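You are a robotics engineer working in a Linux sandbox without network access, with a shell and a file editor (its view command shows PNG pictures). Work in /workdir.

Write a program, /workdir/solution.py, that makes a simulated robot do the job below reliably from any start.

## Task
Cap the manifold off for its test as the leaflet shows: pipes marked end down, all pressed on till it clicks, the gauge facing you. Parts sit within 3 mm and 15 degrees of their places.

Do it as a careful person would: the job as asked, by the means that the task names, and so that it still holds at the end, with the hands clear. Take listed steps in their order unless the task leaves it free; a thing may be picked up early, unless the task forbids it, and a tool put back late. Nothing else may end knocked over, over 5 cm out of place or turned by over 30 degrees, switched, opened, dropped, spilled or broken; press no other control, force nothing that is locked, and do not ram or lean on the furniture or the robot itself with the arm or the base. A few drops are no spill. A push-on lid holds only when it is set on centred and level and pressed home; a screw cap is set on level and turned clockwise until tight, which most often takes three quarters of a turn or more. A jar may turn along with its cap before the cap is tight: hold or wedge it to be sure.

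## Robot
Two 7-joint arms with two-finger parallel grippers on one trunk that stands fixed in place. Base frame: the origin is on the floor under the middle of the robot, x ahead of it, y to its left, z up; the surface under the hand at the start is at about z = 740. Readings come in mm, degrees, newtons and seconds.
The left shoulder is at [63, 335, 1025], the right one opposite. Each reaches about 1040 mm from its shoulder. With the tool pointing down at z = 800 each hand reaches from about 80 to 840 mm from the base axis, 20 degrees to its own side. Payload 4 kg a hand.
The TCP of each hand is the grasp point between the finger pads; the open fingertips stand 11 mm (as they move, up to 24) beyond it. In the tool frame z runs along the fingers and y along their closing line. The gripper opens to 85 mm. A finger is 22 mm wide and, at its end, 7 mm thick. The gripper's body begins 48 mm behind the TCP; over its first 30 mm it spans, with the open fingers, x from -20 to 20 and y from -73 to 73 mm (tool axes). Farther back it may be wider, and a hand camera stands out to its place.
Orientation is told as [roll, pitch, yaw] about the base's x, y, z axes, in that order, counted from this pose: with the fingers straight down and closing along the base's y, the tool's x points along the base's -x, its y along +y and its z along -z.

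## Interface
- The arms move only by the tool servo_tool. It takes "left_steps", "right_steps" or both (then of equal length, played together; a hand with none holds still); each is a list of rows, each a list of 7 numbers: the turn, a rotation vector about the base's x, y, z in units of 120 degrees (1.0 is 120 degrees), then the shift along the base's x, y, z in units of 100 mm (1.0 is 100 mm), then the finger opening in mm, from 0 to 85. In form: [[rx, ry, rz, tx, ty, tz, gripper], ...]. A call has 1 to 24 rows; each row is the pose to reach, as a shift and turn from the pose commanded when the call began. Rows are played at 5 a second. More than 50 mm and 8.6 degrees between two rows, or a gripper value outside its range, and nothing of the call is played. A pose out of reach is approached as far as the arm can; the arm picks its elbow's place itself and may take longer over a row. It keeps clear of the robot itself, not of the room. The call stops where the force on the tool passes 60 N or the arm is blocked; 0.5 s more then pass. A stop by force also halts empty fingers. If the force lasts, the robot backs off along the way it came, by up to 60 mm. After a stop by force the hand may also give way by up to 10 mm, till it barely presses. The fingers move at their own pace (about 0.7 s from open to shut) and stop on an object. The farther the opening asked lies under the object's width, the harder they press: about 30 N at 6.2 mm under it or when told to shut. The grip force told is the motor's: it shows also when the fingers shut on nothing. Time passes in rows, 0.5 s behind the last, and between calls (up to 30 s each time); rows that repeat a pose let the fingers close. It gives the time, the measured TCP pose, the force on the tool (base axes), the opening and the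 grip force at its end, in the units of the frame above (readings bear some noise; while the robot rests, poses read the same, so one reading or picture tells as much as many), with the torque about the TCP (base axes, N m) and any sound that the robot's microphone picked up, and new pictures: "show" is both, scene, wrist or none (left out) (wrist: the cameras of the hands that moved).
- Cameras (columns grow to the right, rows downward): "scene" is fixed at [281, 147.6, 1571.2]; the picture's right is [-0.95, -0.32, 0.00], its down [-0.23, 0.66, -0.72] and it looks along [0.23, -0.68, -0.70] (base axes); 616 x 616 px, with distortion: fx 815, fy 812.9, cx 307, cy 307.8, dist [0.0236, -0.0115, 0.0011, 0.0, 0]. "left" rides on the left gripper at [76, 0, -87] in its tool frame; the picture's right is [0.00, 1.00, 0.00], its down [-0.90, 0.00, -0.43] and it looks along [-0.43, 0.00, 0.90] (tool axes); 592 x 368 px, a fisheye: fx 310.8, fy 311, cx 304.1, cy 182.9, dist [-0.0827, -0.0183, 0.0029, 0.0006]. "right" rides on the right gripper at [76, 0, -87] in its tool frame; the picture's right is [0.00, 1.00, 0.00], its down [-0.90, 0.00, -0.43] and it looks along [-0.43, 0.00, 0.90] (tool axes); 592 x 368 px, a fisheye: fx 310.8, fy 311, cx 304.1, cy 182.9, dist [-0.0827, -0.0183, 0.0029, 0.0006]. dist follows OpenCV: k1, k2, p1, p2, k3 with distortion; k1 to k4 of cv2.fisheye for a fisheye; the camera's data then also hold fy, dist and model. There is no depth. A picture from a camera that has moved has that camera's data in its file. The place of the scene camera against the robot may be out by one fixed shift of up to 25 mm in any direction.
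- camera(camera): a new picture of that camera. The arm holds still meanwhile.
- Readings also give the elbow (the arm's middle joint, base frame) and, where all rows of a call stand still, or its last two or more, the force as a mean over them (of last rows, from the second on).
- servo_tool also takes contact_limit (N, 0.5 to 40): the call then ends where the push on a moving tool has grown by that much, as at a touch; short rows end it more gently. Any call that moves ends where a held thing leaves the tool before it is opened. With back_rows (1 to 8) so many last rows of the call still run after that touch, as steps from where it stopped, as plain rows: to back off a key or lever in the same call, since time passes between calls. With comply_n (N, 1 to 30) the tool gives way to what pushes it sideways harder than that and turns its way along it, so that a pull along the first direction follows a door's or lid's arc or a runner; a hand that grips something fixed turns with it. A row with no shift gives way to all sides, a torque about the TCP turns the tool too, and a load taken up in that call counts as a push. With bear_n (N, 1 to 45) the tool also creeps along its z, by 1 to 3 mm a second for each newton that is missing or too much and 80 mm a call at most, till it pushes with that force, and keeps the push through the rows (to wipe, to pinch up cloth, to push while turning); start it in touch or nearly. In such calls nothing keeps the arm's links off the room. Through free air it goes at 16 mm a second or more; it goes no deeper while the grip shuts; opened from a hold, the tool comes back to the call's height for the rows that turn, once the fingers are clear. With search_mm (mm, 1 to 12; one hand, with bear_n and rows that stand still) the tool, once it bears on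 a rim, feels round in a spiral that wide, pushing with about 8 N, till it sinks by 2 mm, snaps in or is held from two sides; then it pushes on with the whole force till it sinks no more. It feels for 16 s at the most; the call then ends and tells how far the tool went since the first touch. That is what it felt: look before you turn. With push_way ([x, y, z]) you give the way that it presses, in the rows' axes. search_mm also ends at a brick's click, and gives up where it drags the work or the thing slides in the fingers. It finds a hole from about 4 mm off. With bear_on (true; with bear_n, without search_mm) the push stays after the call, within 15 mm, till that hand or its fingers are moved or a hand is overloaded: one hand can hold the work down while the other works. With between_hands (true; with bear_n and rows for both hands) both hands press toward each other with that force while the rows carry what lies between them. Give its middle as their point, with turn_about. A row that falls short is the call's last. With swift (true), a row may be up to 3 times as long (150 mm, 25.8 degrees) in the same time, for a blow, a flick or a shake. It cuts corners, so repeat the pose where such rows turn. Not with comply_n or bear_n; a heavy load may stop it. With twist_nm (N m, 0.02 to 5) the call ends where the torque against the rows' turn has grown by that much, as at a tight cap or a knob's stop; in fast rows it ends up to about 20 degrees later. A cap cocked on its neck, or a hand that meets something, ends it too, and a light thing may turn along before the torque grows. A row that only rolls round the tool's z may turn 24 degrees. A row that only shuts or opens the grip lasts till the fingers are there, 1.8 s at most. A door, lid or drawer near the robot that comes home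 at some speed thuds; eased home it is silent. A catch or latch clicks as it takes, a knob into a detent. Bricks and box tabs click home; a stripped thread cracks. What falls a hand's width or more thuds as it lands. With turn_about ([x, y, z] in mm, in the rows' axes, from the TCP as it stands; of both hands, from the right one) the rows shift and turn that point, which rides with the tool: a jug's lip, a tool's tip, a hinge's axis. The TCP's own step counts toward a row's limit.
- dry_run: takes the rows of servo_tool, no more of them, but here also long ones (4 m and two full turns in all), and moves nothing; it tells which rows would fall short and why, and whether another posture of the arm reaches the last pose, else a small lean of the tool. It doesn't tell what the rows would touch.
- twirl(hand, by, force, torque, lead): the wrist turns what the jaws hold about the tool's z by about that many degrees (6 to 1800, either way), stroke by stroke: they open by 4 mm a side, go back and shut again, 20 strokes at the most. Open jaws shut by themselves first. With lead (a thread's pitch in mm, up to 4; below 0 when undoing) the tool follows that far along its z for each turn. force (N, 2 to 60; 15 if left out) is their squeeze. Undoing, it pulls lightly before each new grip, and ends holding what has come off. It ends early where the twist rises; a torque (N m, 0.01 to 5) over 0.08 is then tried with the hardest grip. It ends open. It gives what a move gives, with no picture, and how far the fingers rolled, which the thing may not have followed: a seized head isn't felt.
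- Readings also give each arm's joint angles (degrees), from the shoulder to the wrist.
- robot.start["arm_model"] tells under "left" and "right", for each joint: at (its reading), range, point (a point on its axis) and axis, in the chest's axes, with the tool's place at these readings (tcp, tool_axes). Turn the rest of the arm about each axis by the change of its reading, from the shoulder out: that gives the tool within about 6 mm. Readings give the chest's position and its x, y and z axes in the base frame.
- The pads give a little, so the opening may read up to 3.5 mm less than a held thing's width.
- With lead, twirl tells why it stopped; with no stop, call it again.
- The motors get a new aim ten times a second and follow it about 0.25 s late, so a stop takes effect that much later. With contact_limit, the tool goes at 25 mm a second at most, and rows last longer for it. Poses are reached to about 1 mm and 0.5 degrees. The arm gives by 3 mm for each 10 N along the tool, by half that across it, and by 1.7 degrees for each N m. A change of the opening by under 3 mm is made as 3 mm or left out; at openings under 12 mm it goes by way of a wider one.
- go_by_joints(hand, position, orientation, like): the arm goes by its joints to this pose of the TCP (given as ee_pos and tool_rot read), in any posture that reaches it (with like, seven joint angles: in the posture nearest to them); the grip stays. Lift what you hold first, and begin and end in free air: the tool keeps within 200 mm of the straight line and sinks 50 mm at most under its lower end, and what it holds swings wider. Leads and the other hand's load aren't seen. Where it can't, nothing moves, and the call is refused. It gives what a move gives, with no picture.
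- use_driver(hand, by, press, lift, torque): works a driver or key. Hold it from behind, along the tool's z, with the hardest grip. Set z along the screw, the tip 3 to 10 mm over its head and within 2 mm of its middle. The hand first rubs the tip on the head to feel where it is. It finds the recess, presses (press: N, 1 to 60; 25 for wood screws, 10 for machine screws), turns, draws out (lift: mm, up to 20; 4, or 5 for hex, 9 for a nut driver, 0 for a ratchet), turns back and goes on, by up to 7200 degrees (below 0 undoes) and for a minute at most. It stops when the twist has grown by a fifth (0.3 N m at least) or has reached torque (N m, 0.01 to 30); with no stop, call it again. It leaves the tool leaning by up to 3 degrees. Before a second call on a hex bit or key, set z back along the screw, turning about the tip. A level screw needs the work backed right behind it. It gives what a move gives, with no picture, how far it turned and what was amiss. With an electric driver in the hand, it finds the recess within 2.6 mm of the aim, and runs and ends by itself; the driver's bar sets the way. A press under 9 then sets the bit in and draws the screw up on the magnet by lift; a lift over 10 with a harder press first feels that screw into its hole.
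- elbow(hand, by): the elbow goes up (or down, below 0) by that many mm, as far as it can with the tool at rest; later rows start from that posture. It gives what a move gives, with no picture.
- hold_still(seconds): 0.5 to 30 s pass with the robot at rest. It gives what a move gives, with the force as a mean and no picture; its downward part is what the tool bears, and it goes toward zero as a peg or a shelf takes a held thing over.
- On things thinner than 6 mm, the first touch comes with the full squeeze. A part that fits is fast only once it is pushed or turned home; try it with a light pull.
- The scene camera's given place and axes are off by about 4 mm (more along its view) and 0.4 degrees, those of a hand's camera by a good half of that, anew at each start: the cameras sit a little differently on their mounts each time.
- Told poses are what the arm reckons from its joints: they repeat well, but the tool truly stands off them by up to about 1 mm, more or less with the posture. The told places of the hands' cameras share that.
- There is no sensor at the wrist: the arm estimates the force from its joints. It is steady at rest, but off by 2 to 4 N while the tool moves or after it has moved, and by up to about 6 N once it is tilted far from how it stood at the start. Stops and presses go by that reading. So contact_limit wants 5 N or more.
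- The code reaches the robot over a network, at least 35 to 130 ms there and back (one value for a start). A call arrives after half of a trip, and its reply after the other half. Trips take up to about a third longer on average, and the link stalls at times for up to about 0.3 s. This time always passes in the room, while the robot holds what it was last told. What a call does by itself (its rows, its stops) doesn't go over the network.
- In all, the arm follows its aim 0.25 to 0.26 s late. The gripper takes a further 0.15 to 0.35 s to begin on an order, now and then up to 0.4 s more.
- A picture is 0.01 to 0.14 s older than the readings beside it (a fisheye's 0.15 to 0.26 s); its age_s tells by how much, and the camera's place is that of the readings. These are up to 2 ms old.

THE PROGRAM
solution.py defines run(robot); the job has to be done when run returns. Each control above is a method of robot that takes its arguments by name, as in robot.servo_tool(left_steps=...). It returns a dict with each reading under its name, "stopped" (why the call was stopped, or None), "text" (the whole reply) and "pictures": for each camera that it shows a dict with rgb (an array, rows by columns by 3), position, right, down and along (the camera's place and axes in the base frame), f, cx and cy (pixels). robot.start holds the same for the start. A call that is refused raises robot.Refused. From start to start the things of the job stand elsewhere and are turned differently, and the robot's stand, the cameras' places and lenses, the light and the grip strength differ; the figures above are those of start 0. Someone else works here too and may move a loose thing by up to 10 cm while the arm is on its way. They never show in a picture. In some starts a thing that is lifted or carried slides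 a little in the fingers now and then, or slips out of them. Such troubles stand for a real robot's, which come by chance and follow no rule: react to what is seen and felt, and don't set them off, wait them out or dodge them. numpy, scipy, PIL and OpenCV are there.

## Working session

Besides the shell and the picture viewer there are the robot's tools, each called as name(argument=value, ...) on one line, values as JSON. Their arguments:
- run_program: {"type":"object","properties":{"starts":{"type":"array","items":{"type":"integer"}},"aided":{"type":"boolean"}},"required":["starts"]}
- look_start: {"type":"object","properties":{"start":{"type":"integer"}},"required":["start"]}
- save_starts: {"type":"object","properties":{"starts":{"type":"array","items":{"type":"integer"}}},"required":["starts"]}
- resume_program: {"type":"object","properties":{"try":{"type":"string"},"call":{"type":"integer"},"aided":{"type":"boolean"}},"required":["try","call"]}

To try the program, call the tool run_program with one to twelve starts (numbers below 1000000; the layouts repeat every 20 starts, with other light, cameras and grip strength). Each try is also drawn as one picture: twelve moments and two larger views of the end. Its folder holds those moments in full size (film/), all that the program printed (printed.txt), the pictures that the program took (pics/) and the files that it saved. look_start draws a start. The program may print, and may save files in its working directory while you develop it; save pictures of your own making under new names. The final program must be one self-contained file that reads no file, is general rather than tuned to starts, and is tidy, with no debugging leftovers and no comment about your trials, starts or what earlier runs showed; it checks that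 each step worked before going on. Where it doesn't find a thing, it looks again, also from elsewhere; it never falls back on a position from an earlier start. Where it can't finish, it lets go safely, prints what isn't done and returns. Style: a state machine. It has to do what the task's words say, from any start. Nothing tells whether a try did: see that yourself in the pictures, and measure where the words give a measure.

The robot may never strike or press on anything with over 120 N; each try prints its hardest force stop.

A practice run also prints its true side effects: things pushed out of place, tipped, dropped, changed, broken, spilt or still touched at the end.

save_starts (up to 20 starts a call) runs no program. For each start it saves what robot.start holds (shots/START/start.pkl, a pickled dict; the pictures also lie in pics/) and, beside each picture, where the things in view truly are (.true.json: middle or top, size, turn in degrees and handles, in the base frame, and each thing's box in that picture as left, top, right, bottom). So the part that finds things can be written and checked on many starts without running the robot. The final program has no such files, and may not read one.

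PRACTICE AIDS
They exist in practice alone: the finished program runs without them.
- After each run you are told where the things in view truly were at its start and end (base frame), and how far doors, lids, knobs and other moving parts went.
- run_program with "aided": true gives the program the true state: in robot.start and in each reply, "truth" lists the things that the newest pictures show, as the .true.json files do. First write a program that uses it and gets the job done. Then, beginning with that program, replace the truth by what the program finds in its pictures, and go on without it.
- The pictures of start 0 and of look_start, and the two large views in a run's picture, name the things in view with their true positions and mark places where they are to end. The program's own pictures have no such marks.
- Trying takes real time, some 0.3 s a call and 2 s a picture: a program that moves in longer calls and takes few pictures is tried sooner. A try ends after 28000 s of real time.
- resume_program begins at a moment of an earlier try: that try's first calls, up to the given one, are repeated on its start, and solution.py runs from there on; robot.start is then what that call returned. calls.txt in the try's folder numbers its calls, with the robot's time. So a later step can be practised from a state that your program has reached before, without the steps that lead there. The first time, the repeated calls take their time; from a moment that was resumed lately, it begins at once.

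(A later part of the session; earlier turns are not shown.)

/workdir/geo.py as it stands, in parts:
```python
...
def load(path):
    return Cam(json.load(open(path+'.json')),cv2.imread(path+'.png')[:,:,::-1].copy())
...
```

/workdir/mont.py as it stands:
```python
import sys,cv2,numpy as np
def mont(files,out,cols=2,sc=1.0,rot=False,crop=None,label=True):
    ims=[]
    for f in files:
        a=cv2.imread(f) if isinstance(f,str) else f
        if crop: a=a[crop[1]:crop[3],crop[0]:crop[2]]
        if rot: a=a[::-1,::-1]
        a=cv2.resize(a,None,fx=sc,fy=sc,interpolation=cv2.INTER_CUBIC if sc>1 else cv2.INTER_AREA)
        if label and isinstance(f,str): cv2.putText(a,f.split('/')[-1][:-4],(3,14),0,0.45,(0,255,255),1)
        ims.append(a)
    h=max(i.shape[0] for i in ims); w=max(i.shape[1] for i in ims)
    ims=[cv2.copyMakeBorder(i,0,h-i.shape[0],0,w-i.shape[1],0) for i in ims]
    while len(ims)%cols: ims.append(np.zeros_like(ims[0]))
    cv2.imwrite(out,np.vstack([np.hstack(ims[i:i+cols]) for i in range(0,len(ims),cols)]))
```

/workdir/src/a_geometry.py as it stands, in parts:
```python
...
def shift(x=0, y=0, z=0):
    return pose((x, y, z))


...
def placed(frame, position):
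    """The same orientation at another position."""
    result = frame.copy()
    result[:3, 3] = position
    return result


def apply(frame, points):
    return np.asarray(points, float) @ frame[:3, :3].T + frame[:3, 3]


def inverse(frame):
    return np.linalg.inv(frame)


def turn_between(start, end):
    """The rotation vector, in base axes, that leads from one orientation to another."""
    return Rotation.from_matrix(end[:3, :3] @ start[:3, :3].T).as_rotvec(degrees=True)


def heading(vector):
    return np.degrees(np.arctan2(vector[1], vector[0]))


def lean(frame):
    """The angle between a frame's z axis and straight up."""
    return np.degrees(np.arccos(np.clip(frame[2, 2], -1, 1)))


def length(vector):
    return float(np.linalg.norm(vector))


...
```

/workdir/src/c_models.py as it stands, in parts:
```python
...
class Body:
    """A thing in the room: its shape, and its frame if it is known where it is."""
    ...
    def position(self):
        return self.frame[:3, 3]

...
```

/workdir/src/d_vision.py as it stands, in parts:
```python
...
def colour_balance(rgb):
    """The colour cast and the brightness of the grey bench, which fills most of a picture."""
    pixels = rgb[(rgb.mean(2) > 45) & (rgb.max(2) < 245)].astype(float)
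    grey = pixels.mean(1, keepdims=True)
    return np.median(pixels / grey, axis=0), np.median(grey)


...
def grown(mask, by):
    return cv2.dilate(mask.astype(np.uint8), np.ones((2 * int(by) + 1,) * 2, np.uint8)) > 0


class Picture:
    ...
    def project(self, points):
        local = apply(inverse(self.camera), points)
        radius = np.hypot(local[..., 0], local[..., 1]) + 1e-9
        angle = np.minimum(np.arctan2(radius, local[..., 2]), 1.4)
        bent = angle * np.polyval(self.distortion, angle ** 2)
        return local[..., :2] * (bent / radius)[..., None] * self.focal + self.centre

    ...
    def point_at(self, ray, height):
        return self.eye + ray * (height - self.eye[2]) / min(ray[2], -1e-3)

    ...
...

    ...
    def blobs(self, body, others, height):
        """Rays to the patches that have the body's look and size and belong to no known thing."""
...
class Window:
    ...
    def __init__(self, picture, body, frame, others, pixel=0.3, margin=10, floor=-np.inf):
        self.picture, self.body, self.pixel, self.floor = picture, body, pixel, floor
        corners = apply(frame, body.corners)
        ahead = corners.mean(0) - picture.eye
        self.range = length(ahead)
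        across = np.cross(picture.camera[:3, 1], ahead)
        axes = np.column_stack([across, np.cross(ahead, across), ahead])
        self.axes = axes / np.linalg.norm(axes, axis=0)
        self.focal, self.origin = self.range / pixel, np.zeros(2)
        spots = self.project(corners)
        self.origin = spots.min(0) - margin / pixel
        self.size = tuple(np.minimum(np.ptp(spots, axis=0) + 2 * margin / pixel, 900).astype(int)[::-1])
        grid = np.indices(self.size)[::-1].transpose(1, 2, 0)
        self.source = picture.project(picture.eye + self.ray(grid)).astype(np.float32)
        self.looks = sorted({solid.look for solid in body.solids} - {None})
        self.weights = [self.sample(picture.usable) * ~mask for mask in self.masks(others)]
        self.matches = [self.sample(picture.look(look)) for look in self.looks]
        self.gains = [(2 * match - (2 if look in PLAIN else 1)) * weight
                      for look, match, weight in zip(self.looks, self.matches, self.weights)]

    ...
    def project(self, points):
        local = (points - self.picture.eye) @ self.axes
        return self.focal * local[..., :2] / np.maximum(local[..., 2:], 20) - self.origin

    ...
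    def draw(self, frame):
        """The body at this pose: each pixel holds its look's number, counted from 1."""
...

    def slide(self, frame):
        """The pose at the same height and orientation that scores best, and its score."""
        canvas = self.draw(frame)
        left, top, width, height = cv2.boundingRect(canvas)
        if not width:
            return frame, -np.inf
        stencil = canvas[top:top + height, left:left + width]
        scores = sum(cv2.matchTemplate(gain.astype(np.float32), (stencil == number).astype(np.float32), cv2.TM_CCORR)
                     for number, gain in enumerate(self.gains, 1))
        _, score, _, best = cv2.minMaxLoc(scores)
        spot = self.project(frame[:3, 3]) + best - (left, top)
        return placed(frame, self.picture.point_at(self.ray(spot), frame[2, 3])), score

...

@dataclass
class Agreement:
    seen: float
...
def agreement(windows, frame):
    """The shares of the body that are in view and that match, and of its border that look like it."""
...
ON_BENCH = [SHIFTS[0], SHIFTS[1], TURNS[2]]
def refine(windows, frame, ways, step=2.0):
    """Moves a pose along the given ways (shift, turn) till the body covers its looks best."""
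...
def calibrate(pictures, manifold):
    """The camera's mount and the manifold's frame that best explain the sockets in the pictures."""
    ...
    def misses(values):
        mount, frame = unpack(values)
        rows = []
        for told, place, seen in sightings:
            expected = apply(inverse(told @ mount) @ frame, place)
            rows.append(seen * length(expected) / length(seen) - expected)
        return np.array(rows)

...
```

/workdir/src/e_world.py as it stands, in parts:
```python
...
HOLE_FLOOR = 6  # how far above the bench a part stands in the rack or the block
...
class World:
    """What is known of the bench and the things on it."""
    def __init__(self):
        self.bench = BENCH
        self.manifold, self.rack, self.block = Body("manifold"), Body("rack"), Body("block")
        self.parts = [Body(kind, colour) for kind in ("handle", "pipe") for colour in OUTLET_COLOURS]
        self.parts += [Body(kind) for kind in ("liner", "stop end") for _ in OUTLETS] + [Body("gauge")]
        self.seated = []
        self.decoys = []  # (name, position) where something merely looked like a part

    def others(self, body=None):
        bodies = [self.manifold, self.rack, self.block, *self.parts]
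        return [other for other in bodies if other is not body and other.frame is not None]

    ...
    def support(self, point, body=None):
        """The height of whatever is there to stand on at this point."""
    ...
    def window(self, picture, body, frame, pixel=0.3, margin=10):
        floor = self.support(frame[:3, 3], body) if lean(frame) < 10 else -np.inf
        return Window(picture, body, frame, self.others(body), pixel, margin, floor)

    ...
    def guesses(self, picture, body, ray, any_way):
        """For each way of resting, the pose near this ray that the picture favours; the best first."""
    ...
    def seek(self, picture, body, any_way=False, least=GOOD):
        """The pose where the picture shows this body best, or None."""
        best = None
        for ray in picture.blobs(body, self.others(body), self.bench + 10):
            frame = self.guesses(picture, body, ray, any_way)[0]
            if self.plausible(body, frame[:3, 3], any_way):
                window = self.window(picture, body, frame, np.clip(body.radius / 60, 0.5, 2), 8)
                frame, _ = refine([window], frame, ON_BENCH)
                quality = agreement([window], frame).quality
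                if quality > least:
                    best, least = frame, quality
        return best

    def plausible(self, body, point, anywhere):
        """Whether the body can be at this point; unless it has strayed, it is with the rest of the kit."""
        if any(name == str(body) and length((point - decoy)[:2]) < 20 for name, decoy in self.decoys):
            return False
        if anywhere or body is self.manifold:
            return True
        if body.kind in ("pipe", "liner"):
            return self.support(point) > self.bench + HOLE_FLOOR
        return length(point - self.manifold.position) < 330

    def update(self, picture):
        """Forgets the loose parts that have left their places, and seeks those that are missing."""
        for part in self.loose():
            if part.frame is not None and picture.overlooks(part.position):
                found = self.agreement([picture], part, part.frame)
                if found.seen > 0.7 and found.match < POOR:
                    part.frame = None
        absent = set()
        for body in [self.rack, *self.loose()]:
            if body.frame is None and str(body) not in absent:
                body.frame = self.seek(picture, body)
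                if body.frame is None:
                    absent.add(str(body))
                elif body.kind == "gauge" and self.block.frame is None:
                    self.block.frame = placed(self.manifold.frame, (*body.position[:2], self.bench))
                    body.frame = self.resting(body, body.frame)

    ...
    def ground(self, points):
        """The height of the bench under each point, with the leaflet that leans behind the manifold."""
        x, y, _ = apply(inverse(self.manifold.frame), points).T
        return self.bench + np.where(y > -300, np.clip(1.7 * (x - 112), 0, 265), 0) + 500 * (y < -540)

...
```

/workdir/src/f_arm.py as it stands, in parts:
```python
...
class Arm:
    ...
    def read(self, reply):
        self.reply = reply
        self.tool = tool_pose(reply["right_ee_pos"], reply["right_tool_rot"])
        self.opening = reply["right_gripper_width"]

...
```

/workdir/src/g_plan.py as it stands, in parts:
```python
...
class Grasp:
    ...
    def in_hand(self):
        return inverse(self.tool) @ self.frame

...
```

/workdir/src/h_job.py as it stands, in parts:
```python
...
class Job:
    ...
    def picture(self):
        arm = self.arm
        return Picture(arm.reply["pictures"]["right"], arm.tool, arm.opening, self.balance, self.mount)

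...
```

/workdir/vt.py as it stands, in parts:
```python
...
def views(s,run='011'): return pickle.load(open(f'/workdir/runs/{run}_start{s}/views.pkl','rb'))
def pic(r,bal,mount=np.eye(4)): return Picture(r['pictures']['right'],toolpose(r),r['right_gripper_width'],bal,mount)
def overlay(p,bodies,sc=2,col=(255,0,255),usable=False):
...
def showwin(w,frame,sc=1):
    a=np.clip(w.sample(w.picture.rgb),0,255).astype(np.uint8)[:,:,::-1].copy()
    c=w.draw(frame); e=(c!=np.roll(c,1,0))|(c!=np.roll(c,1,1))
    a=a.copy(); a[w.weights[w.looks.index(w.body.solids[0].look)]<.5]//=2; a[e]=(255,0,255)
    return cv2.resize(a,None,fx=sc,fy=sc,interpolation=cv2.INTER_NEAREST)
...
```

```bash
            if abs(arm.opening - grasp.width) < 3.5:
                x, _, z = apply(inverse(arm.tool), grasp.frame[:3, 3])
                in_hand = placed(grasp.in_hand, (x, grasp.in_hand[1, 3], z))
                self.held = Grasp(arm.tool, arm.tool @ in_hand, grasp.width, grasp.opening)
                self.part.frame = None
                return True
            arm.set_grip(grasp.opening)
        arm.move(grasp.backed(42), CAREFUL)
        self.strayed.add(self.part)
        return False

    def standoff(self, grasp):
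        """How far back from a grasp the fingertips are just clear of the part."""
        return fingertip(grasp.opening) - apply(grasp.in_hand, self.part.corners)[:, 2].min() + 6

    def let_go(self):
        """Opens the fingers and draws them off the part."""
        held, self.held = self.held, None
        self.part.frame = self.arm.tool @ held.in_hand
        self.last_known = self.part.position
        self.arm.set_grip(held.width + 12)
        self.arm.move(self.arm.tool @ shift(z=-self.standoff(held) - 8), CAREFUL)

    # States

    def find_manifold(self):
        manifold = self.world.manifold
        manifold.frame = self.world.seek(self.picture(), manifold) if self.arm.reply["pictures"] else None
        for x, y in product((480, 600, 360), (-500, -700, -300)):
            if manifold.frame is not None:
                return self.calibrate
            self.arm.move(tool_pose((x, y, BENCH + 290)), show=True)
            manifold.frame = self.world.seek(self.picture(), manifold)
        return self.give_up if manifold.frame is None else self.calibrate

    def calibrate(self):
        """Measures the manifold and the camera's mount together."""
        manifold = self.world.manifold
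        self.mount = np.eye(4)
        pictures = [self.look_from(manifold.frame @ tool_pose(*view)) for view in CALIBRATION_VIEWS]
        found = calibrate(pictures, manifold.frame)
        if found is None:
            self.world.decoys.append((str(manifold), manifold.position))
            raise Blocked("the manifold's sockets were not made out")
        self.mount, manifold.frame = found
        self.world.bench = manifold.position[2]
        return self.survey

    def survey(self):
        world = self.world
        for point in apply(world.manifold.frame, SURVEY_POINTS):
            world.update(self.look_from(viewpoint(point, 270)))
            if all(part.frame is not None for part in world.parts):
                break
        self.surveyed = True
        return self.choose

    def choose(self):
        if not self.steps:
            return self.finish
        step, world = self.steps[0], self.world
        step.tries += 1
        if step.tries > MOST_TRIES:
            return self.give_up
        if self.part is None:
            def distance(part):
                return np.inf if part.frame is None else length(part.position - world.manifold.position)

            self.part = min((part for part in world.loose() if str(part) == step.name), key=distance)
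            self.last_known = world.manifold.position
            self.clicks_due = self.arm.clicks + self.fitting.clicks
        return self.search if self.part.frame is None else self.locate

    def search(self):
        """Looks over the bench, from where the part was last outward, then again from other sides."""
        world, part = self.world, self.part
        self.strayed.add(part)
        self.arm.grip = 85
        points = sorted(apply(world.manifold.frame, SEARCH_POINTS), key=lambda point: length(point - self.last_known))
        for count, yaw, least in ((6, 0, GOOD), (3, 180, 0.4), (len(points), 0, 0.4), (16, 90, POOR)):
            for view in filter(within_reach, (viewpoint(point, 280, 12, yaw) for point in points[:count])):
                picture = self.look_from(view)
                part.frame = world.seek(picture, part, True, least)
                if part.frame is not None:
                    return self.locate
        return self.give_up

    def locate(self):
        """Takes a close look at the part, from several sides if it may have fallen."""
        world, part, any_way = self.world, self.part, self.part in self.strayed
        self.last_known = part.position
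        self.arm.grip = 85 if any_way else self.fitting.width + 16
        sides = [(8, 0), (35, 0), (35, 90), (35, 180), (35, -50)] if any_way else [(8, 0)]
        views = [viewpoint(part.position, 170, *side) for side in sides]
        self.views = [self.look_from(view) for view in list(filter(within_reach, views))[:4] or views[:1]]
        part.frame = world.examine(self.views, part, any_way)
        if part.frame is None:
            if any_way:
                world.decoys.append((str(part), self.last_known))
            part.frame = world.seek(self.views[-1], part, any_way=True)
            self.strayed.add(part)
            return self.choose
        if part.kind == "pipe" and marked_end(self.views, part.frame) > 0:
            part.frame = part.frame @ turn(X, 180)
        frame = part.frame
        world.update(self.views[0])
        part.frame = frame
        return self.grasp

    def grasp(self):
        """Takes an upright part as it has to be held for fitting, after a last look."""
        world, part, arm = self.world, self.part, self.arm
        grasps = fitting_grasps(world, part)
        grasp = self.first_reachable(grasps) if part in self.strayed else next(grasps, None)
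        if grasp is None:
            return self.right
        arm.grip = grasp.opening
        self.travel(grasp.backed(self.standoff(grasp) + 6), show=True)
        picture = self.picture()
        frame, _ = world.fit([self.views[0], picture], part, grasp.frame, ON_BENCH[:2 if part.kind in ROUND else 3])
        found = world.agreement([picture], part, frame)
        if found.seen > 0.5 and found.match < 0.45 or length((frame - grasp.frame)[:3, 3]) > 3:
            return self.choose
        if part.kind == "pipe" and marked_end([picture], frame) > 0:
            self.strayed.add(part)
            return self.choose
        grasp = Grasp(frame @ inverse(grasp.in_hand), frame, grasp.width, grasp.opening)
        return self.carry if self.close_on(grasp) else self.choose

    def right(self):
        """Takes a part that has fallen over or is hemmed in, to set it down in the open."""
        grasp = self.first_reachable(righting_grasps(self.world, self.part))
        self.strayed.add(self.part)
        if grasp is None:
            return self.choose
        self.arm.grip = grasp.opening
        self.travel(grasp.backed(max(self.standoff(grasp), 42)))
        return self.put_down if self.close_on(grasp) else self.choose

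    def put_down(self):
        world, part, arm = self.world, self.part, self.arm
        spots = free_spots(world, part)
        place = self.first_reachable(place for rest in rests_by_merit(part)
                                     for place in islice(placements(world, part, self.held, rest, spots), 12))
        if place is None:
            place = self.held
        arm.move(shift(z=15) @ arm.tool, CAREFUL)
        self.travel(shift(z=15) @ place.tool)
        arm.settle(shift(z=12) @ place.tool)
        arm.touch(shift(z=-0.5) @ place.tool, 6)
        self.let_go()
        self.strayed.add(part)
        return self.choose

    def carry(self):
        """Brings the part over its place, and looks whether it has slid in the fingers."""
        arm, held = self.arm, self.held
        self.travel(shift(z=self.fitting.depth + 20) @ self.home @ inverse(held.in_hand), show=True)
        if abs(arm.opening - held.width) > 3.5:
            raise Slipped()
        frame = arm.tool @ held.in_hand
        window = Window(self.picture(), self.part, frame, self.world.others(), margin=16)
        frame, _ = refine([window], frame, [(*arm.tool[:3, 2], 0, 0, 0)], step=4)
        if agreement([window], frame).quality > POOR:
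            self.held = Grasp(arm.tool, frame, held.width, held.opening)
        return self.insert

    def insert(self):
        """Lowers the part into its place, feeling for the hole if it lands on the rim."""
        arm, fitting = self.arm, self.fitting
        home = self.home @ inverse(self.held.in_hand)
        tip = apply(self.held.in_hand, self.part.corners)[:, 2].max()

        def entered():
            return fitting.depth - (arm.tool - home)[2, 3] > 5

        for spiral in (4, 7):
            arm.settle(shift(z=fitting.depth + 3.5) @ home, tip)
            arm.touch(shift(z=fitting.short) @ home, 9)
            if not entered():
                arm.stay(5, bear_n=9, search_mm=spiral)
            if entered():
                self.let_go()
                return self.press
        return self.put_down

    def press(self):
        """Presses the part home with the closed fingertips, till it clicks and stands at its height."""
        arm, part, world = self.arm, self.part, self.world
        home = self.home @ shift(z=part.corners[:, 2].max() + fingertip(0)) @ DOWN
        arm.set_grip(0)
        for force in (36, 41, 45):
            arm.settle(placed(home, (*home[:2, 3], arm.tool[2, 3])))
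            if not arm.touch(shift(z=-4) @ home):
                break
            arm.stay(7, bear_n=force)
            proud = (arm.tool - home)[2, 3]
            arm.move(shift(z=22) @ arm.tool, CAREFUL)
            if abs(proud) < 2.5 and (arm.clicks >= self.clicks_due or force == 45):
                part.frame = self.home
                return self.check
        self.strayed.add(part)
        return self.choose

    def check(self):
        """Looks whether the part is where it belongs."""
        world, part = self.world, self.part
        self.arm.move(shift(z=25) @ self.arm.tool, show=True)
        found = world.agreement([self.picture()], part, part.frame)
        if self.arm.clicks < self.clicks_due:
            print(f"The {part} stands at its height, but no click was heard.")
        world.seated.append(part)
        self.steps.pop(0)
        self.part = None
        return self.choose

    def back_off(self):
        """After a slip or a stop: takes stock, and draws the hand away."""
        arm = self.arm
        if self.held and abs(arm.opening - self.held.width) > 3.5:
            self.held, self.last_known = None, placed(arm.tool, (*arm.tool[:2, 3], self.world.bench))[:3, 3]
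        arm.move(arm.tool @ shift(z=-25), CAREFUL)
        if not self.surveyed:
            return self.find_manifold
        self.strayed.add(self.part)
        return self.put_down if self.held else self.choose

    def give_up(self):
        print("Not done:", ", ".join(step.name for step in self.steps))
        if self.held:
            self.put_down()
        return self.finish

    def finish(self):
        self.arm.grip = 85
        self.arm.move(placed(self.arm.tool, (*self.arm.tool[:2, 3], BENCH + 300)))
        if not self.steps:
            print("The manifold is capped off.")


def run(robot):
    Job(robot).run()
E
python3 - <<'E'
import re
p='/workdir/src/a_geometry.py'; s=open(p).read()
s=s.replace("from functools import lru_cache\n","from functools import lru_cache\nfrom itertools import islice, product\n")
open(p,'w').write(s)
p='/workdir/src/d_vision.py'; s=open(p).read()
s=s.replace('''    def look(self, name):
''','''    def overlooks(self, point):
        """Whether the point is in view, near and well below the camera."""
        towards = point - self.eye
        return self.shows(point) and -towards[2] > 0.65 * length(towards) and length(towards) < 420

    def look(self, name):
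''')
s=s.replace('''            towards = frame[:3, 3] - picture.eye
            if picture.shows(frame[:3, 3]) and -towards[2] > 0.6 * length(towards):
''','''            if picture.overlooks(frame[:3, 3]):
''')
s=s.replace("pixels > 15 and ray[2] < -0.45 and","pixels > 15 and ray[2] < -0.55 and")
s=s.replace('''        return np.concatenate([misses(values).ravel() / 0.25, values[:3] / 2, values[3:6] / 0.25])
''','''        return np.concatenate([misses(values).ravel() / 0.25, values[:3] / 2, values[3:6] / 0.25])
''')
s=s.replace('''def calibrate(pictures, manifold):''','''def marked_end(pictures, frame):
    """Which end of a pipe has the dark ring: 1 for its frame's top, -1 for its bottom, 0 if unclear."""
    def ring_depth(picture, height):
        angles = np.radians(heading(apply(inverse(frame), picture.eye)) + np.arange(-40, 41, 10))
        points = apply(frame, [[(7.5 * np.cos(a), 7.5 * np.sin(a), height + along) for a in angles]
                               for along in np.arange(-6, 6.1, 0.5)])
        if not (picture.shows(points[0, 4]) and picture.shows(points[-1, 4])):
            return 0
        spots = picture.project(points).astype(np.float32)
        profile = cv2.remap(picture.rgb.max(2), spots, None, cv2.INTER_LINEAR).mean(1)
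        return 1 - profile[6:-6].min() / max(min(profile[:4].mean(), profile[-4:].mean()), 1)

    top, bottom = (max(ring_depth(picture, height) for picture in pictures) for height in (21.5, -21.5))
    return np.sign(top - bottom) if abs(top - bottom) > 0.12 else 0


def calibrate(pictures, manifold):''')
open(p,'w').write(s)
E
cat > t10.py <<'E'
from vt import *
for s in (3,4,7,8):
    V=views(s); d=pickle.load(open(f'shots/{s}/start.pkl','rb')); bal=colour_balance(d['pictures']['right']['rgb'])
    W=World(); t=time.time()
    W.manifold.frame=W.seek(pic(d,bal),W.manifold)
    t=time.time(); r=calibrate([pic(V['m%d'%i],bal) for i in range(7)],W.manifold.frame); mount,W.manifold.frame=r; W.bench=W.manifold.position[2]
    print(s,W.manifold.position.round(2),round(heading(W.manifold.frame[:3,0]),2),mount[:3,3].round(1),'t %.1f'%(time.time()-t))
    for tag in ('s4','s0','s3','r1'):
        t=time.time(); W.update(pic(V[tag],bal,mount))
        print('  ',tag,''.join('-' if b.frame is None else 'x' for b in [W.rack]+W.parts),'t %.1f'%(time.time()-t))
    print('  ',[(str(b),b.position.round().tolist()) for b in [W.rack]+W.parts[4:9]+W.parts[-1:] if b.frame is not None])
    for b in W.parts[4:8]:
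        if b.frame is not None: print('  ',b,[marked_end([pic(V[t],bal,mount)],b.frame) for t in ('r0','r1','r2','s3')])
E
python3 t10.py
```

```text
3 [ 583.49 -544.13  741.03] 0.14 [ 2.7 -0.8 -0.5] t 0.5
   s4 x-xxx----xxx-xxxxx t 2.1
   s0 xxxxxx-xxxxxxxxxxx t 0.3
   s3 xxxxxx-xxxxxxxxxxx t 0.5
   r1 xxxxxx-xxxxxxxxxxx t 0.1
   [('rack', [585.0, -307.0, 741.0]), ('red pipe', [558.0, -287.0, 790.0]), ('green pipe', [507.0, -285.0, 790.0]), ('blue pipe', [610.0, -285.0, 790.0]), ('liner', [558.0, -335.0, 759.0]), ('gauge', [597.0, -770.0, 783.0])]
   red pipe [0, 0, 0, 0]
   green pipe [0, 0, 0, 0]
   blue pipe [np.float32(1.0), 0, 0, np.float32(-1.0)]
4 [ 583.98 -544.08  742.16] 0.05 [ 0.  -0.2 -1.1] t 0.5
   s4 xxxxx----xx--xxxxx t 1.9
   s0 xxxxxx-xxxxxxxxxxx t 0.4
   s3 xxxxxx-xxxxxxxxxxx t 0.6
   r1 xxxxxx-xxxxxxxxxxx t 0.1
   [('rack', [588.0, -307.0, 742.0]), ('red pipe', [560.0, -285.0, 791.0]), ('green pipe', [506.0, -286.0, 791.0]), ('blue pipe', [611.0, -285.0, 791.0]), ('liner', [560.0, -336.0, 760.0]), ('gauge', [600.0, -765.0, 784.0])]
   red pipe [0, 0, 0, 0]
   green pipe [0, 0, 0, 0]
   blue pipe [0, 0, np.float32(-1.0), 0]
7 [ 583.17 -544.31  740.28] 0.38 [0.5 1.5 1.3] t 0.5
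   s4 x-xxx----xxxxxxxxx t 2.2
   s0 xxxxxx-xxxxxxxxxxx t 0.3
   s3 xxxxxx-xxxxxxxxxxx t 0.5
   r1 xxxxxx-xxxxxxxxxxx t 0.1
   [('rack', [583.0, -305.0, 740.0]), ('red pipe', [558.0, -286.0, 789.0]), ('green pipe', [505.0, -286.0, 789.0]), ('blue pipe', [610.0, -284.0, 789.0]), ('liner', [661.0, -333.0, 758.0]), ('gauge', [537.0, -261.0, 788.0])]
   red pipe [0, 0, 0, 0]
   green pipe [0, 0, 0, 0]
   blue pipe [0, 0, 0, np.float32(-1.0)]
8 [ 582.76 -544.13  740.42] 0.11 [1.7 0.5 0.9] t 0.5
   s4 x-xxx----xxx-xxxxx t 2.4
   s0 xxxxxx-xxxxxxxxxxx t 0.5
   s3 xxxxxx-xxxxxxxxxxx t 0.5
   r1 xxxxxx-xxxxxxxxxxx t 0.1
   [('rack', [584.0, -304.0, 740.0]), ('red pipe', [557.0, -287.0, 789.0]), ('green pipe', [506.0, -286.0, 789.0]), ('blue pipe', [610.0, -285.0, 789.0]), ('liner', [505.0, -334.0, 758.0]), ('gauge', [540.0, -259.0, 788.0])]
   red pipe [0, 0, 0, 0]
   green pipe [0, 0, 0, 0]
   blue pipe [0, 0, 0, np.float32(-1.0)]
```

```bash
cd /workdir; cat > t11.py <<'E'
from vt import *
ims=[]
M=pickle.load(open('mounts.pkl','rb'))
for s,tags in ((3,('r0','r1')),(7,('r2','s4'))):
    V=views(s); d=pickle.load(open(f'shots/{s}/start.pkl','rb')); bal=colour_balance(d['pictures']['right']['rgb'])
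    for t in tags:
        p=pic(V[t],bal); ims.append(overlay(p,[],sc=1.3))
mont(ims,'v/a.png',2)
E
python3 t11.py
```

```text
(no output)
```

View /workdir/v/a.png

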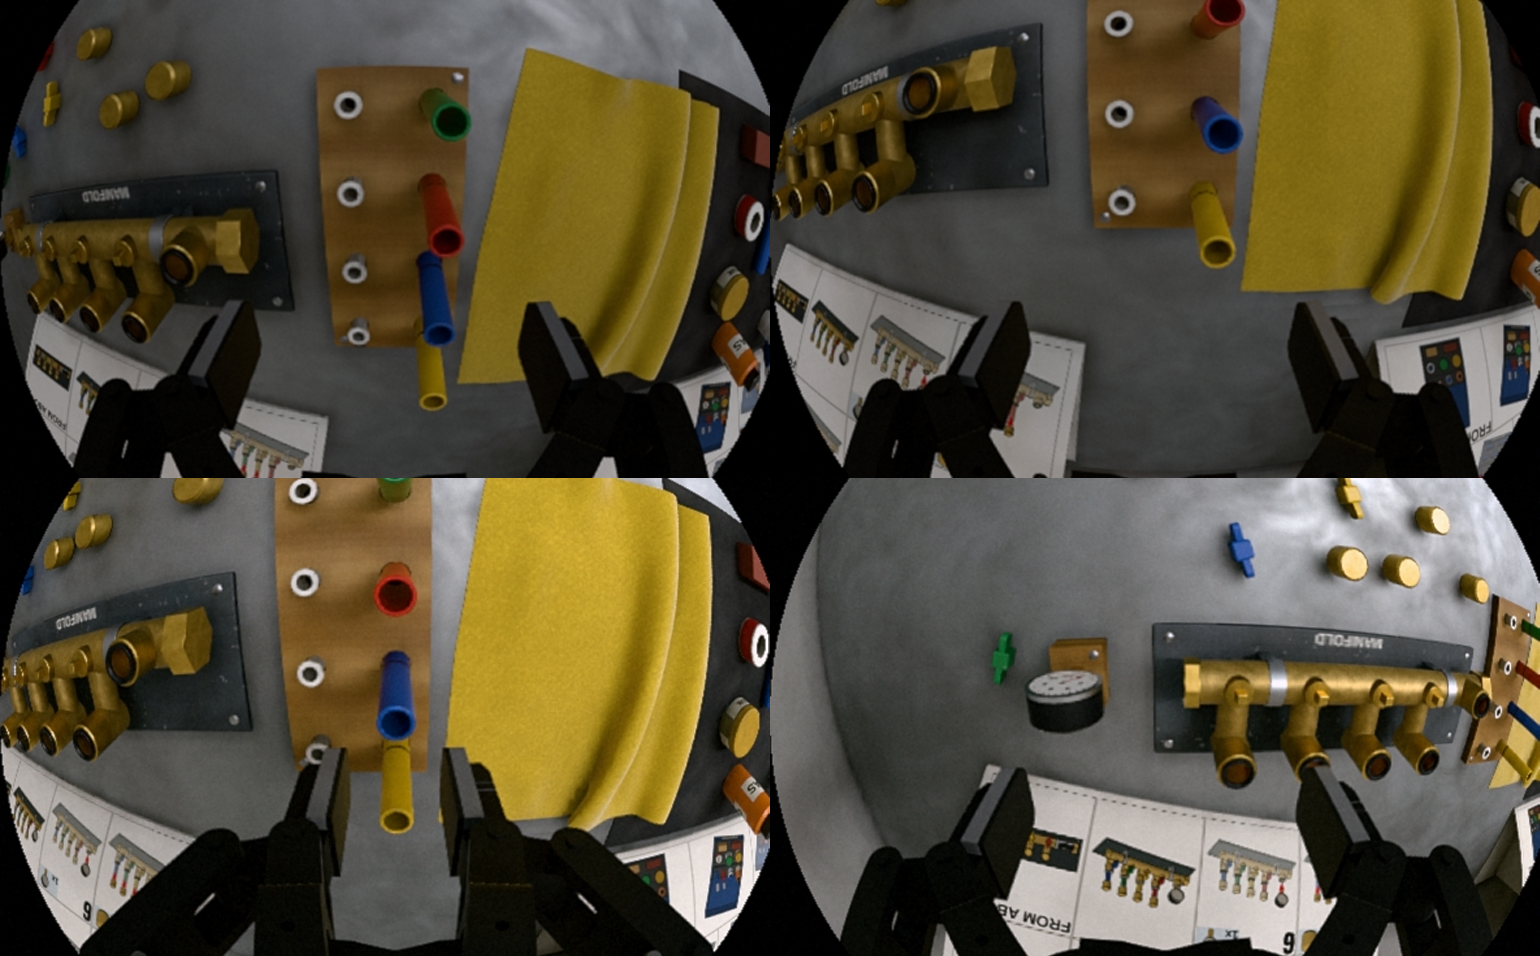

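```bash
cd /workdir; python3 - <<'E'
p='/workdir/src/d_vision.py'; s=open(p).read()
s=s.replace('''        return np.concatenate([misses(values).ravel() / 0.25, values[:3] / 2, values[3:6] / 0.25])
''','''        return np.concatenate([misses(values).ravel() / 0.25, values[:3] / 2, values[3:6] / 0.25, values[8:9] / 0.15])
''')
open(p,'w').write(s)
E
cat > t12.py <<'E'
from vt import *
ims=[]
for s in (3,4,7,8):
    V=views(s); d=pickle.load(open(f'shots/{s}/start.pkl','rb')); bal=colour_balance(d['pictures']['right']['rgb'])
    W=World()
    W.manifold.frame=W.seek(pic(d,bal),W.manifold)
    r=calibrate([pic(V['m%d'%i],bal) for i in range(7)],W.manifold.frame); mount,W.manifold.frame=r; W.bench=W.manifold.position[2]
    print(s,W.manifold.position.round(2),round(heading(W.manifold.frame[:3,0]),2),mount[:3,3].round(1))
    W.rack.frame=shift(585,-310,740)
    for tag,b in (('r1',W.parts[5]),('s4',W.parts[-1]),('g0',W.parts[-1])):
        p=pic(V[tag],bal,mount)
        for ray in p.blobs(b,W.others(b),750):
            f=W.guesses(p,b,ray,False)[0]
            if length(f[:2,3]-((663,-286) if tag=='r1' else (585,-765)))>60: continue
            w=W.window(p,b,f,0.7,8); f,_=refine([w],f,ON_BENCH); a=agreement([w],f)
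            print('   ',tag,b,p.point_at(ray,750).round(),f[:3,3].round(1),round(heading(f[:3,0])),np.round([a.seen,a.match,a.spill],2))
            ims.append(showwin(w,f,2))
mont(ims,'v/a.png',6)
E
python3 t12.py
```

```text
3 [ 583.42 -544.13  740.06] 0.13 [ 2.7 -1.4  0.3]
    s4 gauge [ 576. -763.  750.] [ 587.4 -766.9  782.1] 0 [1.   0.99 0.01]
    s4 gauge [ 624. -781.  750.] [ 587.1 -767.   782.1] 0 [1.   0.98 0.01]
    g0 gauge [ 572. -765.  750.] [ 586.9 -764.5  782.1] 0 [1.   0.99 0.02]
    g0 gauge [ 622. -766.  750.] [ 587.2 -765.   782.1] 0 [1.   0.99 0.01]
4 [ 583.86 -544.05  740.15] 0.04 [-0.  -1.6  0.5]
    r1 yellow pipe [ 687. -278.  750.] [ 654.3 -234.2  782.7] 0 [1. 1. 1.]
    s4 gauge [ 577. -764.  750.] [ 587.9 -767.1  782.2] -2 [1.   0.87 0.03]
    s4 gauge [ 624. -781.  750.] [ 587.8 -767.   782.2] -1 [1.   0.87 0.03]
    g0 gauge [ 573. -766.  750.] [ 587.6 -765.1  782.2] -1 [1.   0.88 0.01]
    g0 gauge [ 624. -766.  750.] [ 587.4 -765.3  782.2] -2 [1.   0.88 0.01]
7 [ 583.15 -544.31  740.02] 0.38 [0.5 1.3 1.5]
    s4 gauge [ 577. -763.  750.] [ 587.3 -766.   782. ] 0 [1.   0.96 0.  ]
    s4 gauge [ 623. -780.  750.] [ 587.4 -766.   782. ] 0 [1.   0.96 0.  ]
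    g0 gauge [ 572. -765.  750.] [ 586.8 -764.6  782. ] 0 [1.   0.97 0.01]
    g0 gauge [ 621. -765.  750.] [ 586.7 -764.8  782. ] 0 [1.   0.98 0.01]
8 [ 582.73 -544.13  740.03] 0.1 [1.7 0.2 1.2]
    r1 yellow pipe [ 686. -279.  750.] [ 646.  -232.   782.5] 0 [1. 1. 1.]
    s4 gauge [ 575. -763.  750.] [ 586.3 -766.3  782. ] 0 [1.   0.98 0.09]
    s4 gauge [ 594. -824.  750.] [ 586.2 -766.4  782. ] 0 [1.   0.98 0.09]
    s4 gauge [ 621. -780.  750.] [ 586.3 -766.5  782. ] 0 [1.   0.98 0.09]
    g0 gauge [ 572. -765.  750.] [ 586.2 -764.6  782. ] 0 [1.   0.98 0.05]
    g0 gauge [ 621. -766.  750.] [ 586.  -764.9  782. ] -1 [1.   0.98 0.04]
```

View /workdir/v/a.png

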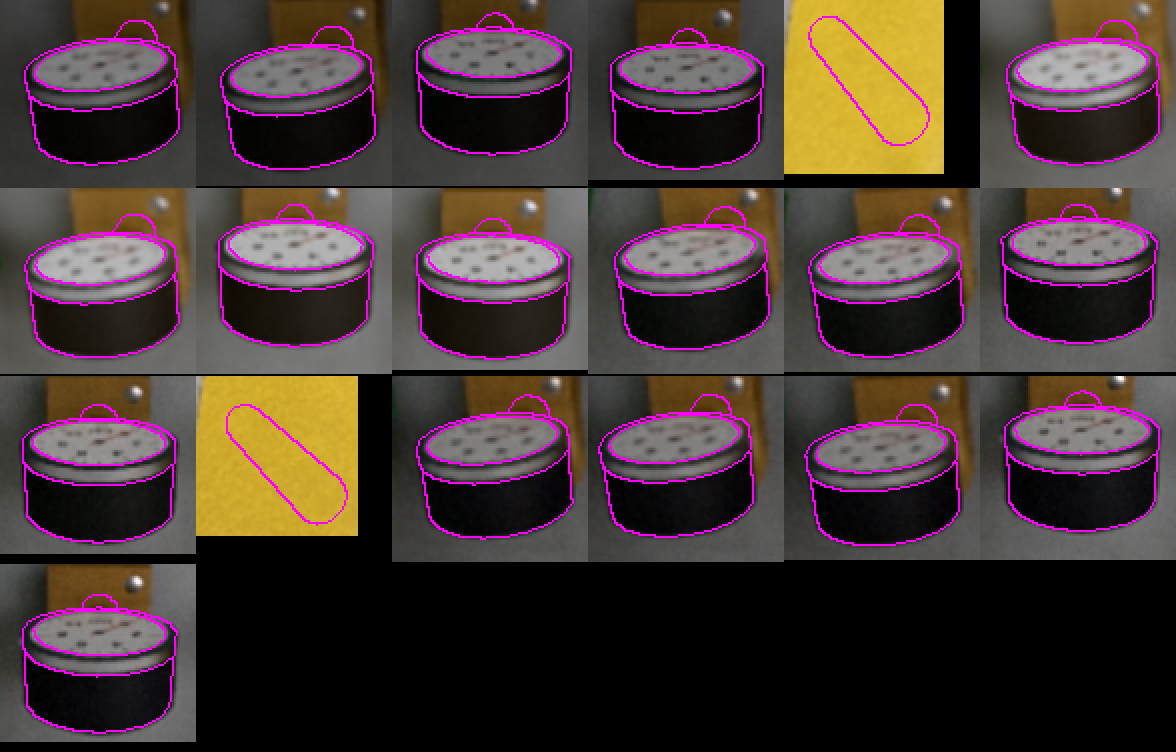

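```bash
cd /workdir; python3 - <<'E'
p='/workdir/src/d_vision.py'; s=open(p).read()
old=s[s.index('    def slide(self, frame):'):s.index('@dataclass\nclass Agreement')]
new='''    def border(self, canvas):
        return grown(canvas, 4 / self.pixel) & ~grown(canvas, 1.5 / self.pixel)

    def slide(self, frame):
        """The pose at the same height and orientation that stands out best, and its score."""
        canvas = self.draw(frame)
        if not canvas.any():
            return frame, -np.inf
        stencils = np.array([canvas == number + 1 for number in range(len(self.looks))], np.float32)
        border = self.border(canvas)
        stencils[self.main] -= 0.5 * border
        left, top, width, height = cv2.boundingRect((canvas + border).astype(np.uint8))
        scores = sum(cv2.matchTemplate(gain, stencil[top:top + height, left:left + width], cv2.TM_CCORR)
                     for gain, stencil in zip(self.gains, stencils))
        _, score, _, best = cv2.minMaxLoc(scores)
        spot = self.project(frame[:3, 3]) + best - (left, top)
        return placed(frame, self.picture.point_at(self.ray(spot), frame[2, 3])), score - 0.5 * border.sum()

    def tally(self, frame):
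        """Pixels drawn, in view and matching: for each look, then for the main look round the body."""
        canvas = self.draw(frame)
        regions = [(canvas == index + 1, index) for index in range(len(self.looks))] + [(self.border(canvas), self.main)]
        return np.array([(region.sum(), self.weights[index][region].sum(),
                          (self.matches[index] * self.weights[index])[region].sum()) for region, index in regions])


'''
s=s.replace(old,new)
s=s.replace('''        self.weights = [self.sample''','''        self.main = self.looks.index(body.solids[0].look)
        self.weights = [self.sample''')
open(p,'w').write(s)
E
cat > t10.py <<'E'
from vt import *
for s in (3,4,7,8):
    V=views(s); d=pickle.load(open(f'shots/{s}/start.pkl','rb')); bal=colour_balance(d['pictures']['right']['rgb'])
    W=World(); t=time.time()
    W.manifold.frame=W.seek(pic(d,bal),W.manifold)
    t=time.time(); r=calibrate([pic(V['m%d'%i],bal) for i in range(7)],W.manifold.frame); mount,W.manifold.frame=r; W.bench=W.manifold.position[2]
    print(s,W.manifold.position.round(2),round(heading(W.manifold.frame[:3,0]),2),mount[:3,3].round(1),'t %.1f'%(time.time()-t))
    for tag in ('s4','s0','s3','r1'):
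        old={b:b.frame for b in W.parts}; p=pic(V[tag],bal,mount)
        t=time.time(); W.update(p)
        print('  ',tag,' '.join(f"{str(b)[:3]}{b.kind[0]}:"+('lost' if b.frame is None else '%d,%d(%.2f)'%(*b.position[:2],W.agreement([p],b,b.frame).quality)) for b in W.parts if b.frame is not old[b]))
E
python3 t10.py
```

```text
3 [ 583.43 -544.14  740.08] 0.12 [ 2.7 -1.5  0.3] t 0.5
   s4 yelh:461,-619(0.91) greh:510,-778(0.93) bluh:481,-710(0.98) linl:558,-334(0.68) linl:506,-334(0.69) linl:610,-333(0.59) stos:477,-457(0.92) stos:489,-507(0.92) stos:426,-542(0.81) stos:569,-770(0.63) gaug:648,-247(0.00)
   s0 redh:399,-641(0.96) redp:557,-286(0.79) grep:506,-284(0.76) blup:610,-284(0.74) linl:662,-333(0.65)
   s3 gaug:600,-769(0.79)
   r1 yelp:663,-285(0.91)
4 [ 583.83 -544.12  740.14] 0.08 [-0.2 -1.3  0.5] t 0.6
   s4 redh:492,-720(0.96) yelh:440,-619(0.84) greh:582,-837(0.93) bluh:475,-532(0.76) linl:558,-335(0.63) linl:611,-334(0.62) stos:507,-430(0.89) stos:484,-479(0.73) stos:812,-792(0.55) stos:570,-771(0.64) gaug:653,-250(0.00)
   s0 redp:557,-286(0.67) grep:505,-285(0.67) blup:613,-280(0.63) linl:506,-333(0.78) linl:663,-332(0.62)
   s3 gaug:568,-232(-0.00)
   r1 yelp:663,-285(0.93) gaug:lost
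7 [ 583.16 -544.33  740.04] 0.38 [0.5 1.3 1.5] t 0.6
   s4 yelh:435,-560(0.73) greh:572,-828(0.93) bluh:492,-646(0.91) linl:660,-332(0.74) linl:504,-335(0.67) linl:608,-333(0.66) linl:556,-333(0.66) stos:485,-405(0.94) stos:493,-563(0.93) stos:490,-509(0.93) stos:434,-471(0.81) gaug:649,-251(0.99)
   s0 redh:420,-703(0.96) redp:557,-285(0.79) grep:506,-284(0.79) blup:610,-283(0.74)
   s3 gaug:589,-773(0.89)
   r1 yelp:662,-285(0.88)
8 [ 582.73 -544.13  740.02] 0.11 [1.7 0.2 1.2] t 0.6
   s4 yelh:492,-620(0.84) greh:578,-830(0.94) bluh:509,-681(0.96) linl:505,-333(0.76) linl:660,-334(0.70) linl:557,-333(0.58) stos:494,-404(0.93) stos:511,-459(0.92) stos:450,-559(0.68) stos:428,-517(0.66) gaug:659,-247(1.00)
   s0 redh:412,-622(0.96) redp:556,-286(0.78) grep:505,-285(0.72) blup:609,-285(0.70) linl:609,-334(0.68)
   s3 gaug:586,-773(0.89)
   r1 yelp:662,-285(0.87)
```

```bash
cd /workdir; python3 - <<'E'
p='/workdir/src/e_world.py'; s=open(p).read()
s=s.replace("if self.plausible(body, frame[:3, 3], any_way):","if self.plausible(picture, body, frame[:3, 3], any_way):")
old=s[s.index('    def plausible('):s.index('    def update(')]
new='''    def plausible(self, picture, body, point, anywhere):
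        """Whether the body can be at this point; unless it has strayed, it is with the rest of the kit."""
        if any(name == str(body) and length((point - decoy)[:2]) < 20 for name, decoy in self.decoys):
            return False
        if body is self.manifold:
            return True
        if not picture.overlooks(point) or self.ground(point) > self.bench + 60:
            return False
        if body.kind in ("pipe", "liner"):
            return anywhere or self.support(point) > self.bench + HOLE_FLOOR
        return anywhere or length(point - self.manifold.position) < 330

'''
s=s.replace(old,new)
s=s.replace('''        self.parts = [Body(kind, colour) for kind in ("handle", "pipe") for colour in OUTLET_COLOURS]
        self.parts += [Body(kind) for kind in ("liner", "stop end") for _ in OUTLETS] + [Body("gauge")]
''','''        self.parts = [Body("gauge")]
        self.parts += [Body(kind, colour) for kind in ("handle", "pipe") for colour in OUTLET_COLOURS]
        self.parts += [Body(kind) for kind in ("liner", "stop end") for _ in OUTLETS]
''')
open(p,'w').write(s)
E
python3 t10.py
cat > devhook.py <<'E'


# ===== development hooks (not part of the final program)
import pickle as _pickle, time as _time, traceback as _tb
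def plog(*a):
    with open('log.txt', 'a') as f: print(*a, file=f)
_KNOWN = ('time_s','left_','right_ee','right_tool','right_ft','right_mean','right_wrist','right_grip','right_joint','right_elbow','right joints','chest','left joints','stopped in')
class _Spy:
    def __init__(s, robot): s.r = robot; s.start = robot.start; s.Refused = robot.Refused; s.n = 0; s.all = [robot.start]; s.truth = robot.start.get('truth')
    def __getattr__(s, name):
        def call(**kw):
            try: r = getattr(s.r, name)(**kw)
            except s.r.Refused as e:
                plog('   REFUSED', name, e); s.all.append(str(e)); raise
            s.n += 1; s.all.append({k: v for k, v in r.items()})
            rows = kw.get('right_steps') or kw.get('left_steps') or []
            opt = ' '.join(f'{k}={v}' for k, v in kw.items() if 'steps' not in k)
            if name == 'dry_run': plog('   ', s.n, 'dry', r['text'][:150]); return r
            if r.get('truth') is not None: s.truth = r['truth']
            extra = [l for l in r['text'].split('\n') if not l.startswith(_KNOWN)]
            plog('   ', s.n, len(rows), opt, r['right_ee_pos'], r['right_tool_rot'], 'F', np.round(r['right_ft_force']).tolist(), 'w', r['right_gripper_width'], 't', r['time_s'], (r['stopped'] or '')[:70], ' | '.join(extra)[:200])
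            return r
        return call
def _r(v, n=1): return np.round(np.asarray(v, float), n).tolist()
def _wrap(name):
    f = getattr(Job, name)
    def g(self):
        t = _time.process_time()
        plog(name.upper(), self.part or '')
        out = f(self)
        part = self.part
        if name == 'calibrate': plog('  manifold', _r(self.world.manifold.position, 2), _r(heading(self.world.manifold.frame[:3, 0]), 2), 'mount', _r(self.mount[:3, 3]), _r(turn_between(np.eye(4), self.mount), 2))
        if name == 'survey': plog('  ', [(str(b), None if b.frame is None else _r(b.position, 0)) for b in self.world.parts])
        if name in ('locate', 'search') and part.frame is not None: plog('  at', _r(part.position), 'lean', _r(lean(part.frame)), 'hd', _r(heading(part.frame[:3, 0])), 'q', name == 'locate' and _r(self.world.agreement(self.views, part, part.frame).quality, 2))
        if name in ('grasp', 'carry', 'right') and self.held:
            plog('  in hand', _r(self.held.in_hand[:3, 3]))
            tr = [apply(inverse(self.arm.tool), x.get('centre') or x.get('middle')) for x in self.robot.truth or [] if part.kind in x['name']]
            if tr: plog('  true   ', _r(min(tr, key=length)))
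        if name == 'press': plog('  clicks', self.arm.clicks, self.clicks_due)
        if _time.process_time() - t > 2: plog('  cpu', _r(_time.process_time() - t))
        return out
    g.__name__ = name
    setattr(Job, name, g)
for _n in 'find_manifold calibrate survey search locate grasp right put_down carry insert press check back_off give_up finish'.split(): _wrap(_n)
_agreement = World.agreement
def _agr(self, pictures, body, frame):
    a = _agreement(self, pictures, body, frame)
    import sys
    caller = sys._getframe(1).f_code.co_name
    if caller in ('grasp', 'check', 'examine'): plog('  agree', caller, _r([a.seen, a.match, a.spill], 2), _r(frame[:3, 3]))
    return a
World.agreement = _agr
def run(robot):
    spy = _Spy(robot)
    try: Job(spy).run()
    except Exception: plog(_tb.format_exc()); print(_tb.format_exc()[-600:])
    _pickle.dump(spy.all, open('replies.pkl', 'wb'))
E
cat > build.sh <<'E'
#!/bin/bash
cd /workdir; cat src/[a-y]_*.py > solution.py
[ "$1" = dev ] && cat devhook.py $2 >> solution.py
python3 -c "import ast;ast.parse(open('solution.py').read())"; wc -l solution.py
E
chmod +x build.sh; ./build.sh dev
```

```text
3 [ 583.43 -544.14  740.08] 0.12 [ 2.7 -1.5  0.3] t 0.6
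   s4 gaug:587,-766(0.83) yelh:461,-619(0.91) greh:510,-778(0.93) bluh:481,-710(0.98) stos:477,-457(0.92) stos:489,-507(0.92) stos:426,-542(0.81)
   s0 redh:399,-641(0.96) stos:380,-481(0.91)
   s3 redp:557,-287(0.85) grep:506,-286(0.75) blup:610,-286(0.86) linl:506,-334(0.86) linl:610,-334(0.86) linl:558,-334(0.84) linl:662,-334(0.83)
   r1 yelp:663,-285(0.91)
4 [ 583.83 -544.12  740.14] 0.08 [-0.2 -1.3  0.5] t 0.5
   s4 gaug:587,-767(0.69) redh:492,-720(0.96) yelh:440,-619(0.84) greh:582,-837(0.93) bluh:475,-532(0.76) stos:507,-430(0.89) stos:484,-479(0.73)
   s0 stos:414,-539(0.94) stos:417,-482(0.68)
   s3 redp:558,-287(0.71) grep:507,-285(0.65) blup:612,-283(0.77) linl:560,-333(0.82) linl:508,-333(0.82) linl:611,-333(0.80) linl:664,-333(0.77)
   r1 yelp:664,-285(0.93)
7 [ 583.16 -544.33  740.04] 0.38 [0.5 1.3 1.5] t 0.6
   s4 gaug:587,-766(0.80) yelh:435,-560(0.73) greh:572,-828(0.93) bluh:492,-646(0.91) stos:493,-563(0.93) stos:485,-405(0.93) stos:490,-509(0.93) stos:434,-471(0.81)
   s0 redh:420,-703(0.96)
   s3 redp:557,-286(0.79) grep:506,-285(0.71) blup:609,-286(0.82) linl:610,-333(0.89) linl:506,-334(0.87) linl:558,-333(0.83) linl:662,-332(0.81)
   r1 yelp:662,-285(0.88)
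8 [ 582.73 -544.13  740.02] 0.11 [1.7 0.2 1.2] t 0.5
   s4 gaug:586,-766(0.73) yelh:492,-620(0.84) greh:578,-830(0.94) bluh:509,-681(0.96) stos:494,-405(0.93) stos:511,-459(0.92) stos:450,-559(0.68) stos:428,-517(0.66)
   s0 redh:412,-622(0.96)
   s3 redp:557,-286(0.78) grep:506,-285(0.67) blup:609,-285(0.81) linl:505,-334(0.88) linl:661,-334(0.85) linl:609,-333(0.85) linl:557,-334(0.85)
   r1 yelp:662,-285(0.87)
1381 solution.py
```

run_program(starts=[1], aided=true)

```text
start 1: the program ran to its end; ended at 452 s after 178 calls; force stops 0; side effects: none; picture: runs/012_start1/film.png
truly, at the start (base frame, mm): white pipe liner middle [507.0, -334.0, 757.0], turned 90.0 degrees; white pipe liner middle [559.0, -334.0, 757.0], turned 90.0 degrees; white pipe liner middle [611.0, -334.0, 757.0], turned 90.0 degrees; white pipe liner middle [663.0, -334.0, 757.0], turned 90.0 degrees; red valve handle middle [408.0, -693.0, 750.0], turned -89.0 degrees; red pipe tail middle [559.0, -286.0, 789.0], turned 90.0 degrees; push-fit stop end middle [397.0, -457.0, 754.0], turned 65.0 degrees; yellow valve handle middle [490.0, -614.0, 750.0], turned -99.0 degrees; yellow pipe tail middle [663.0, -286.0, 789.0], turned 90.0 degrees; push-fit stop end middle [412.0, -565.0, 754.0], turned 119.0 degrees; green valve handle middle [385.0, -648.0, 750.0], turned -67.0 degrees; green pipe tail middle [507.0, -286.0, 789.0], turned 90.0 degrees; push-fit stop end middle [477.0, -487.0, 754.0], turned 92.0 degrees; blue valve handle middle [515.0, -728.0, 750.0], turned -61.0 degrees; blue pipe tail middle [611.0, -286.0, 789.0], turned 90.0 degrees; push-fit stop end middle [478.0, -560.0, 754.0], turned 73.0 degrees
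truly, at the end (base frame, mm): white pipe liner middle [507.0, -334.0, 757.0], turned 90.0 degrees; white pipe liner middle [559.0, -334.0, 757.0], turned 90.0 degrees; white pipe liner middle [611.0, -334.0, 757.0], turned 90.0 degrees; white pipe liner middle [663.0, -334.0, 757.0], turned 90.0 degrees; red valve handle middle [408.0, -693.0, 750.0], turned -89.0 degrees; red pipe tail middle [559.0, -286.0, 789.0], turned 90.0 degrees; push-fit stop end middle [397.0, -457.0, 754.0], turned 65.0 degrees; yellow valve handle middle [490.0, -614.0, 750.0], turned -99.0 degrees; yellow pipe tail middle [663.0, -286.0, 789.0], turned 90.0 degrees; push-fit stop end middle [412.0, -565.0, 754.0], turned 119.0 degrees; green valve handle middle [583.0, -598.0, 813.0], turned -90.0 degrees; green pipe tail middle [507.0, -286.0, 789.0], turned 90.0 degrees; push-fit stop end middle [477.0, -487.0, 754.0], turned 92.0 degrees; blue valve handle middle [583.0, -653.0, 812.0], turned -90.0 degrees; blue pipe tail middle [611.0, -286.0, 789.0], turned 90.0 degrees; push-fit stop end middle [478.0, -560.0, 754.0], turned 73.0 degrees
Not done: green handle, yellow handle, red handle, blue pipe, green pipe, yellow pipe, red pipe, liner, liner, liner, liner, stop end, stop end, stop end, stop end, gauge
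```

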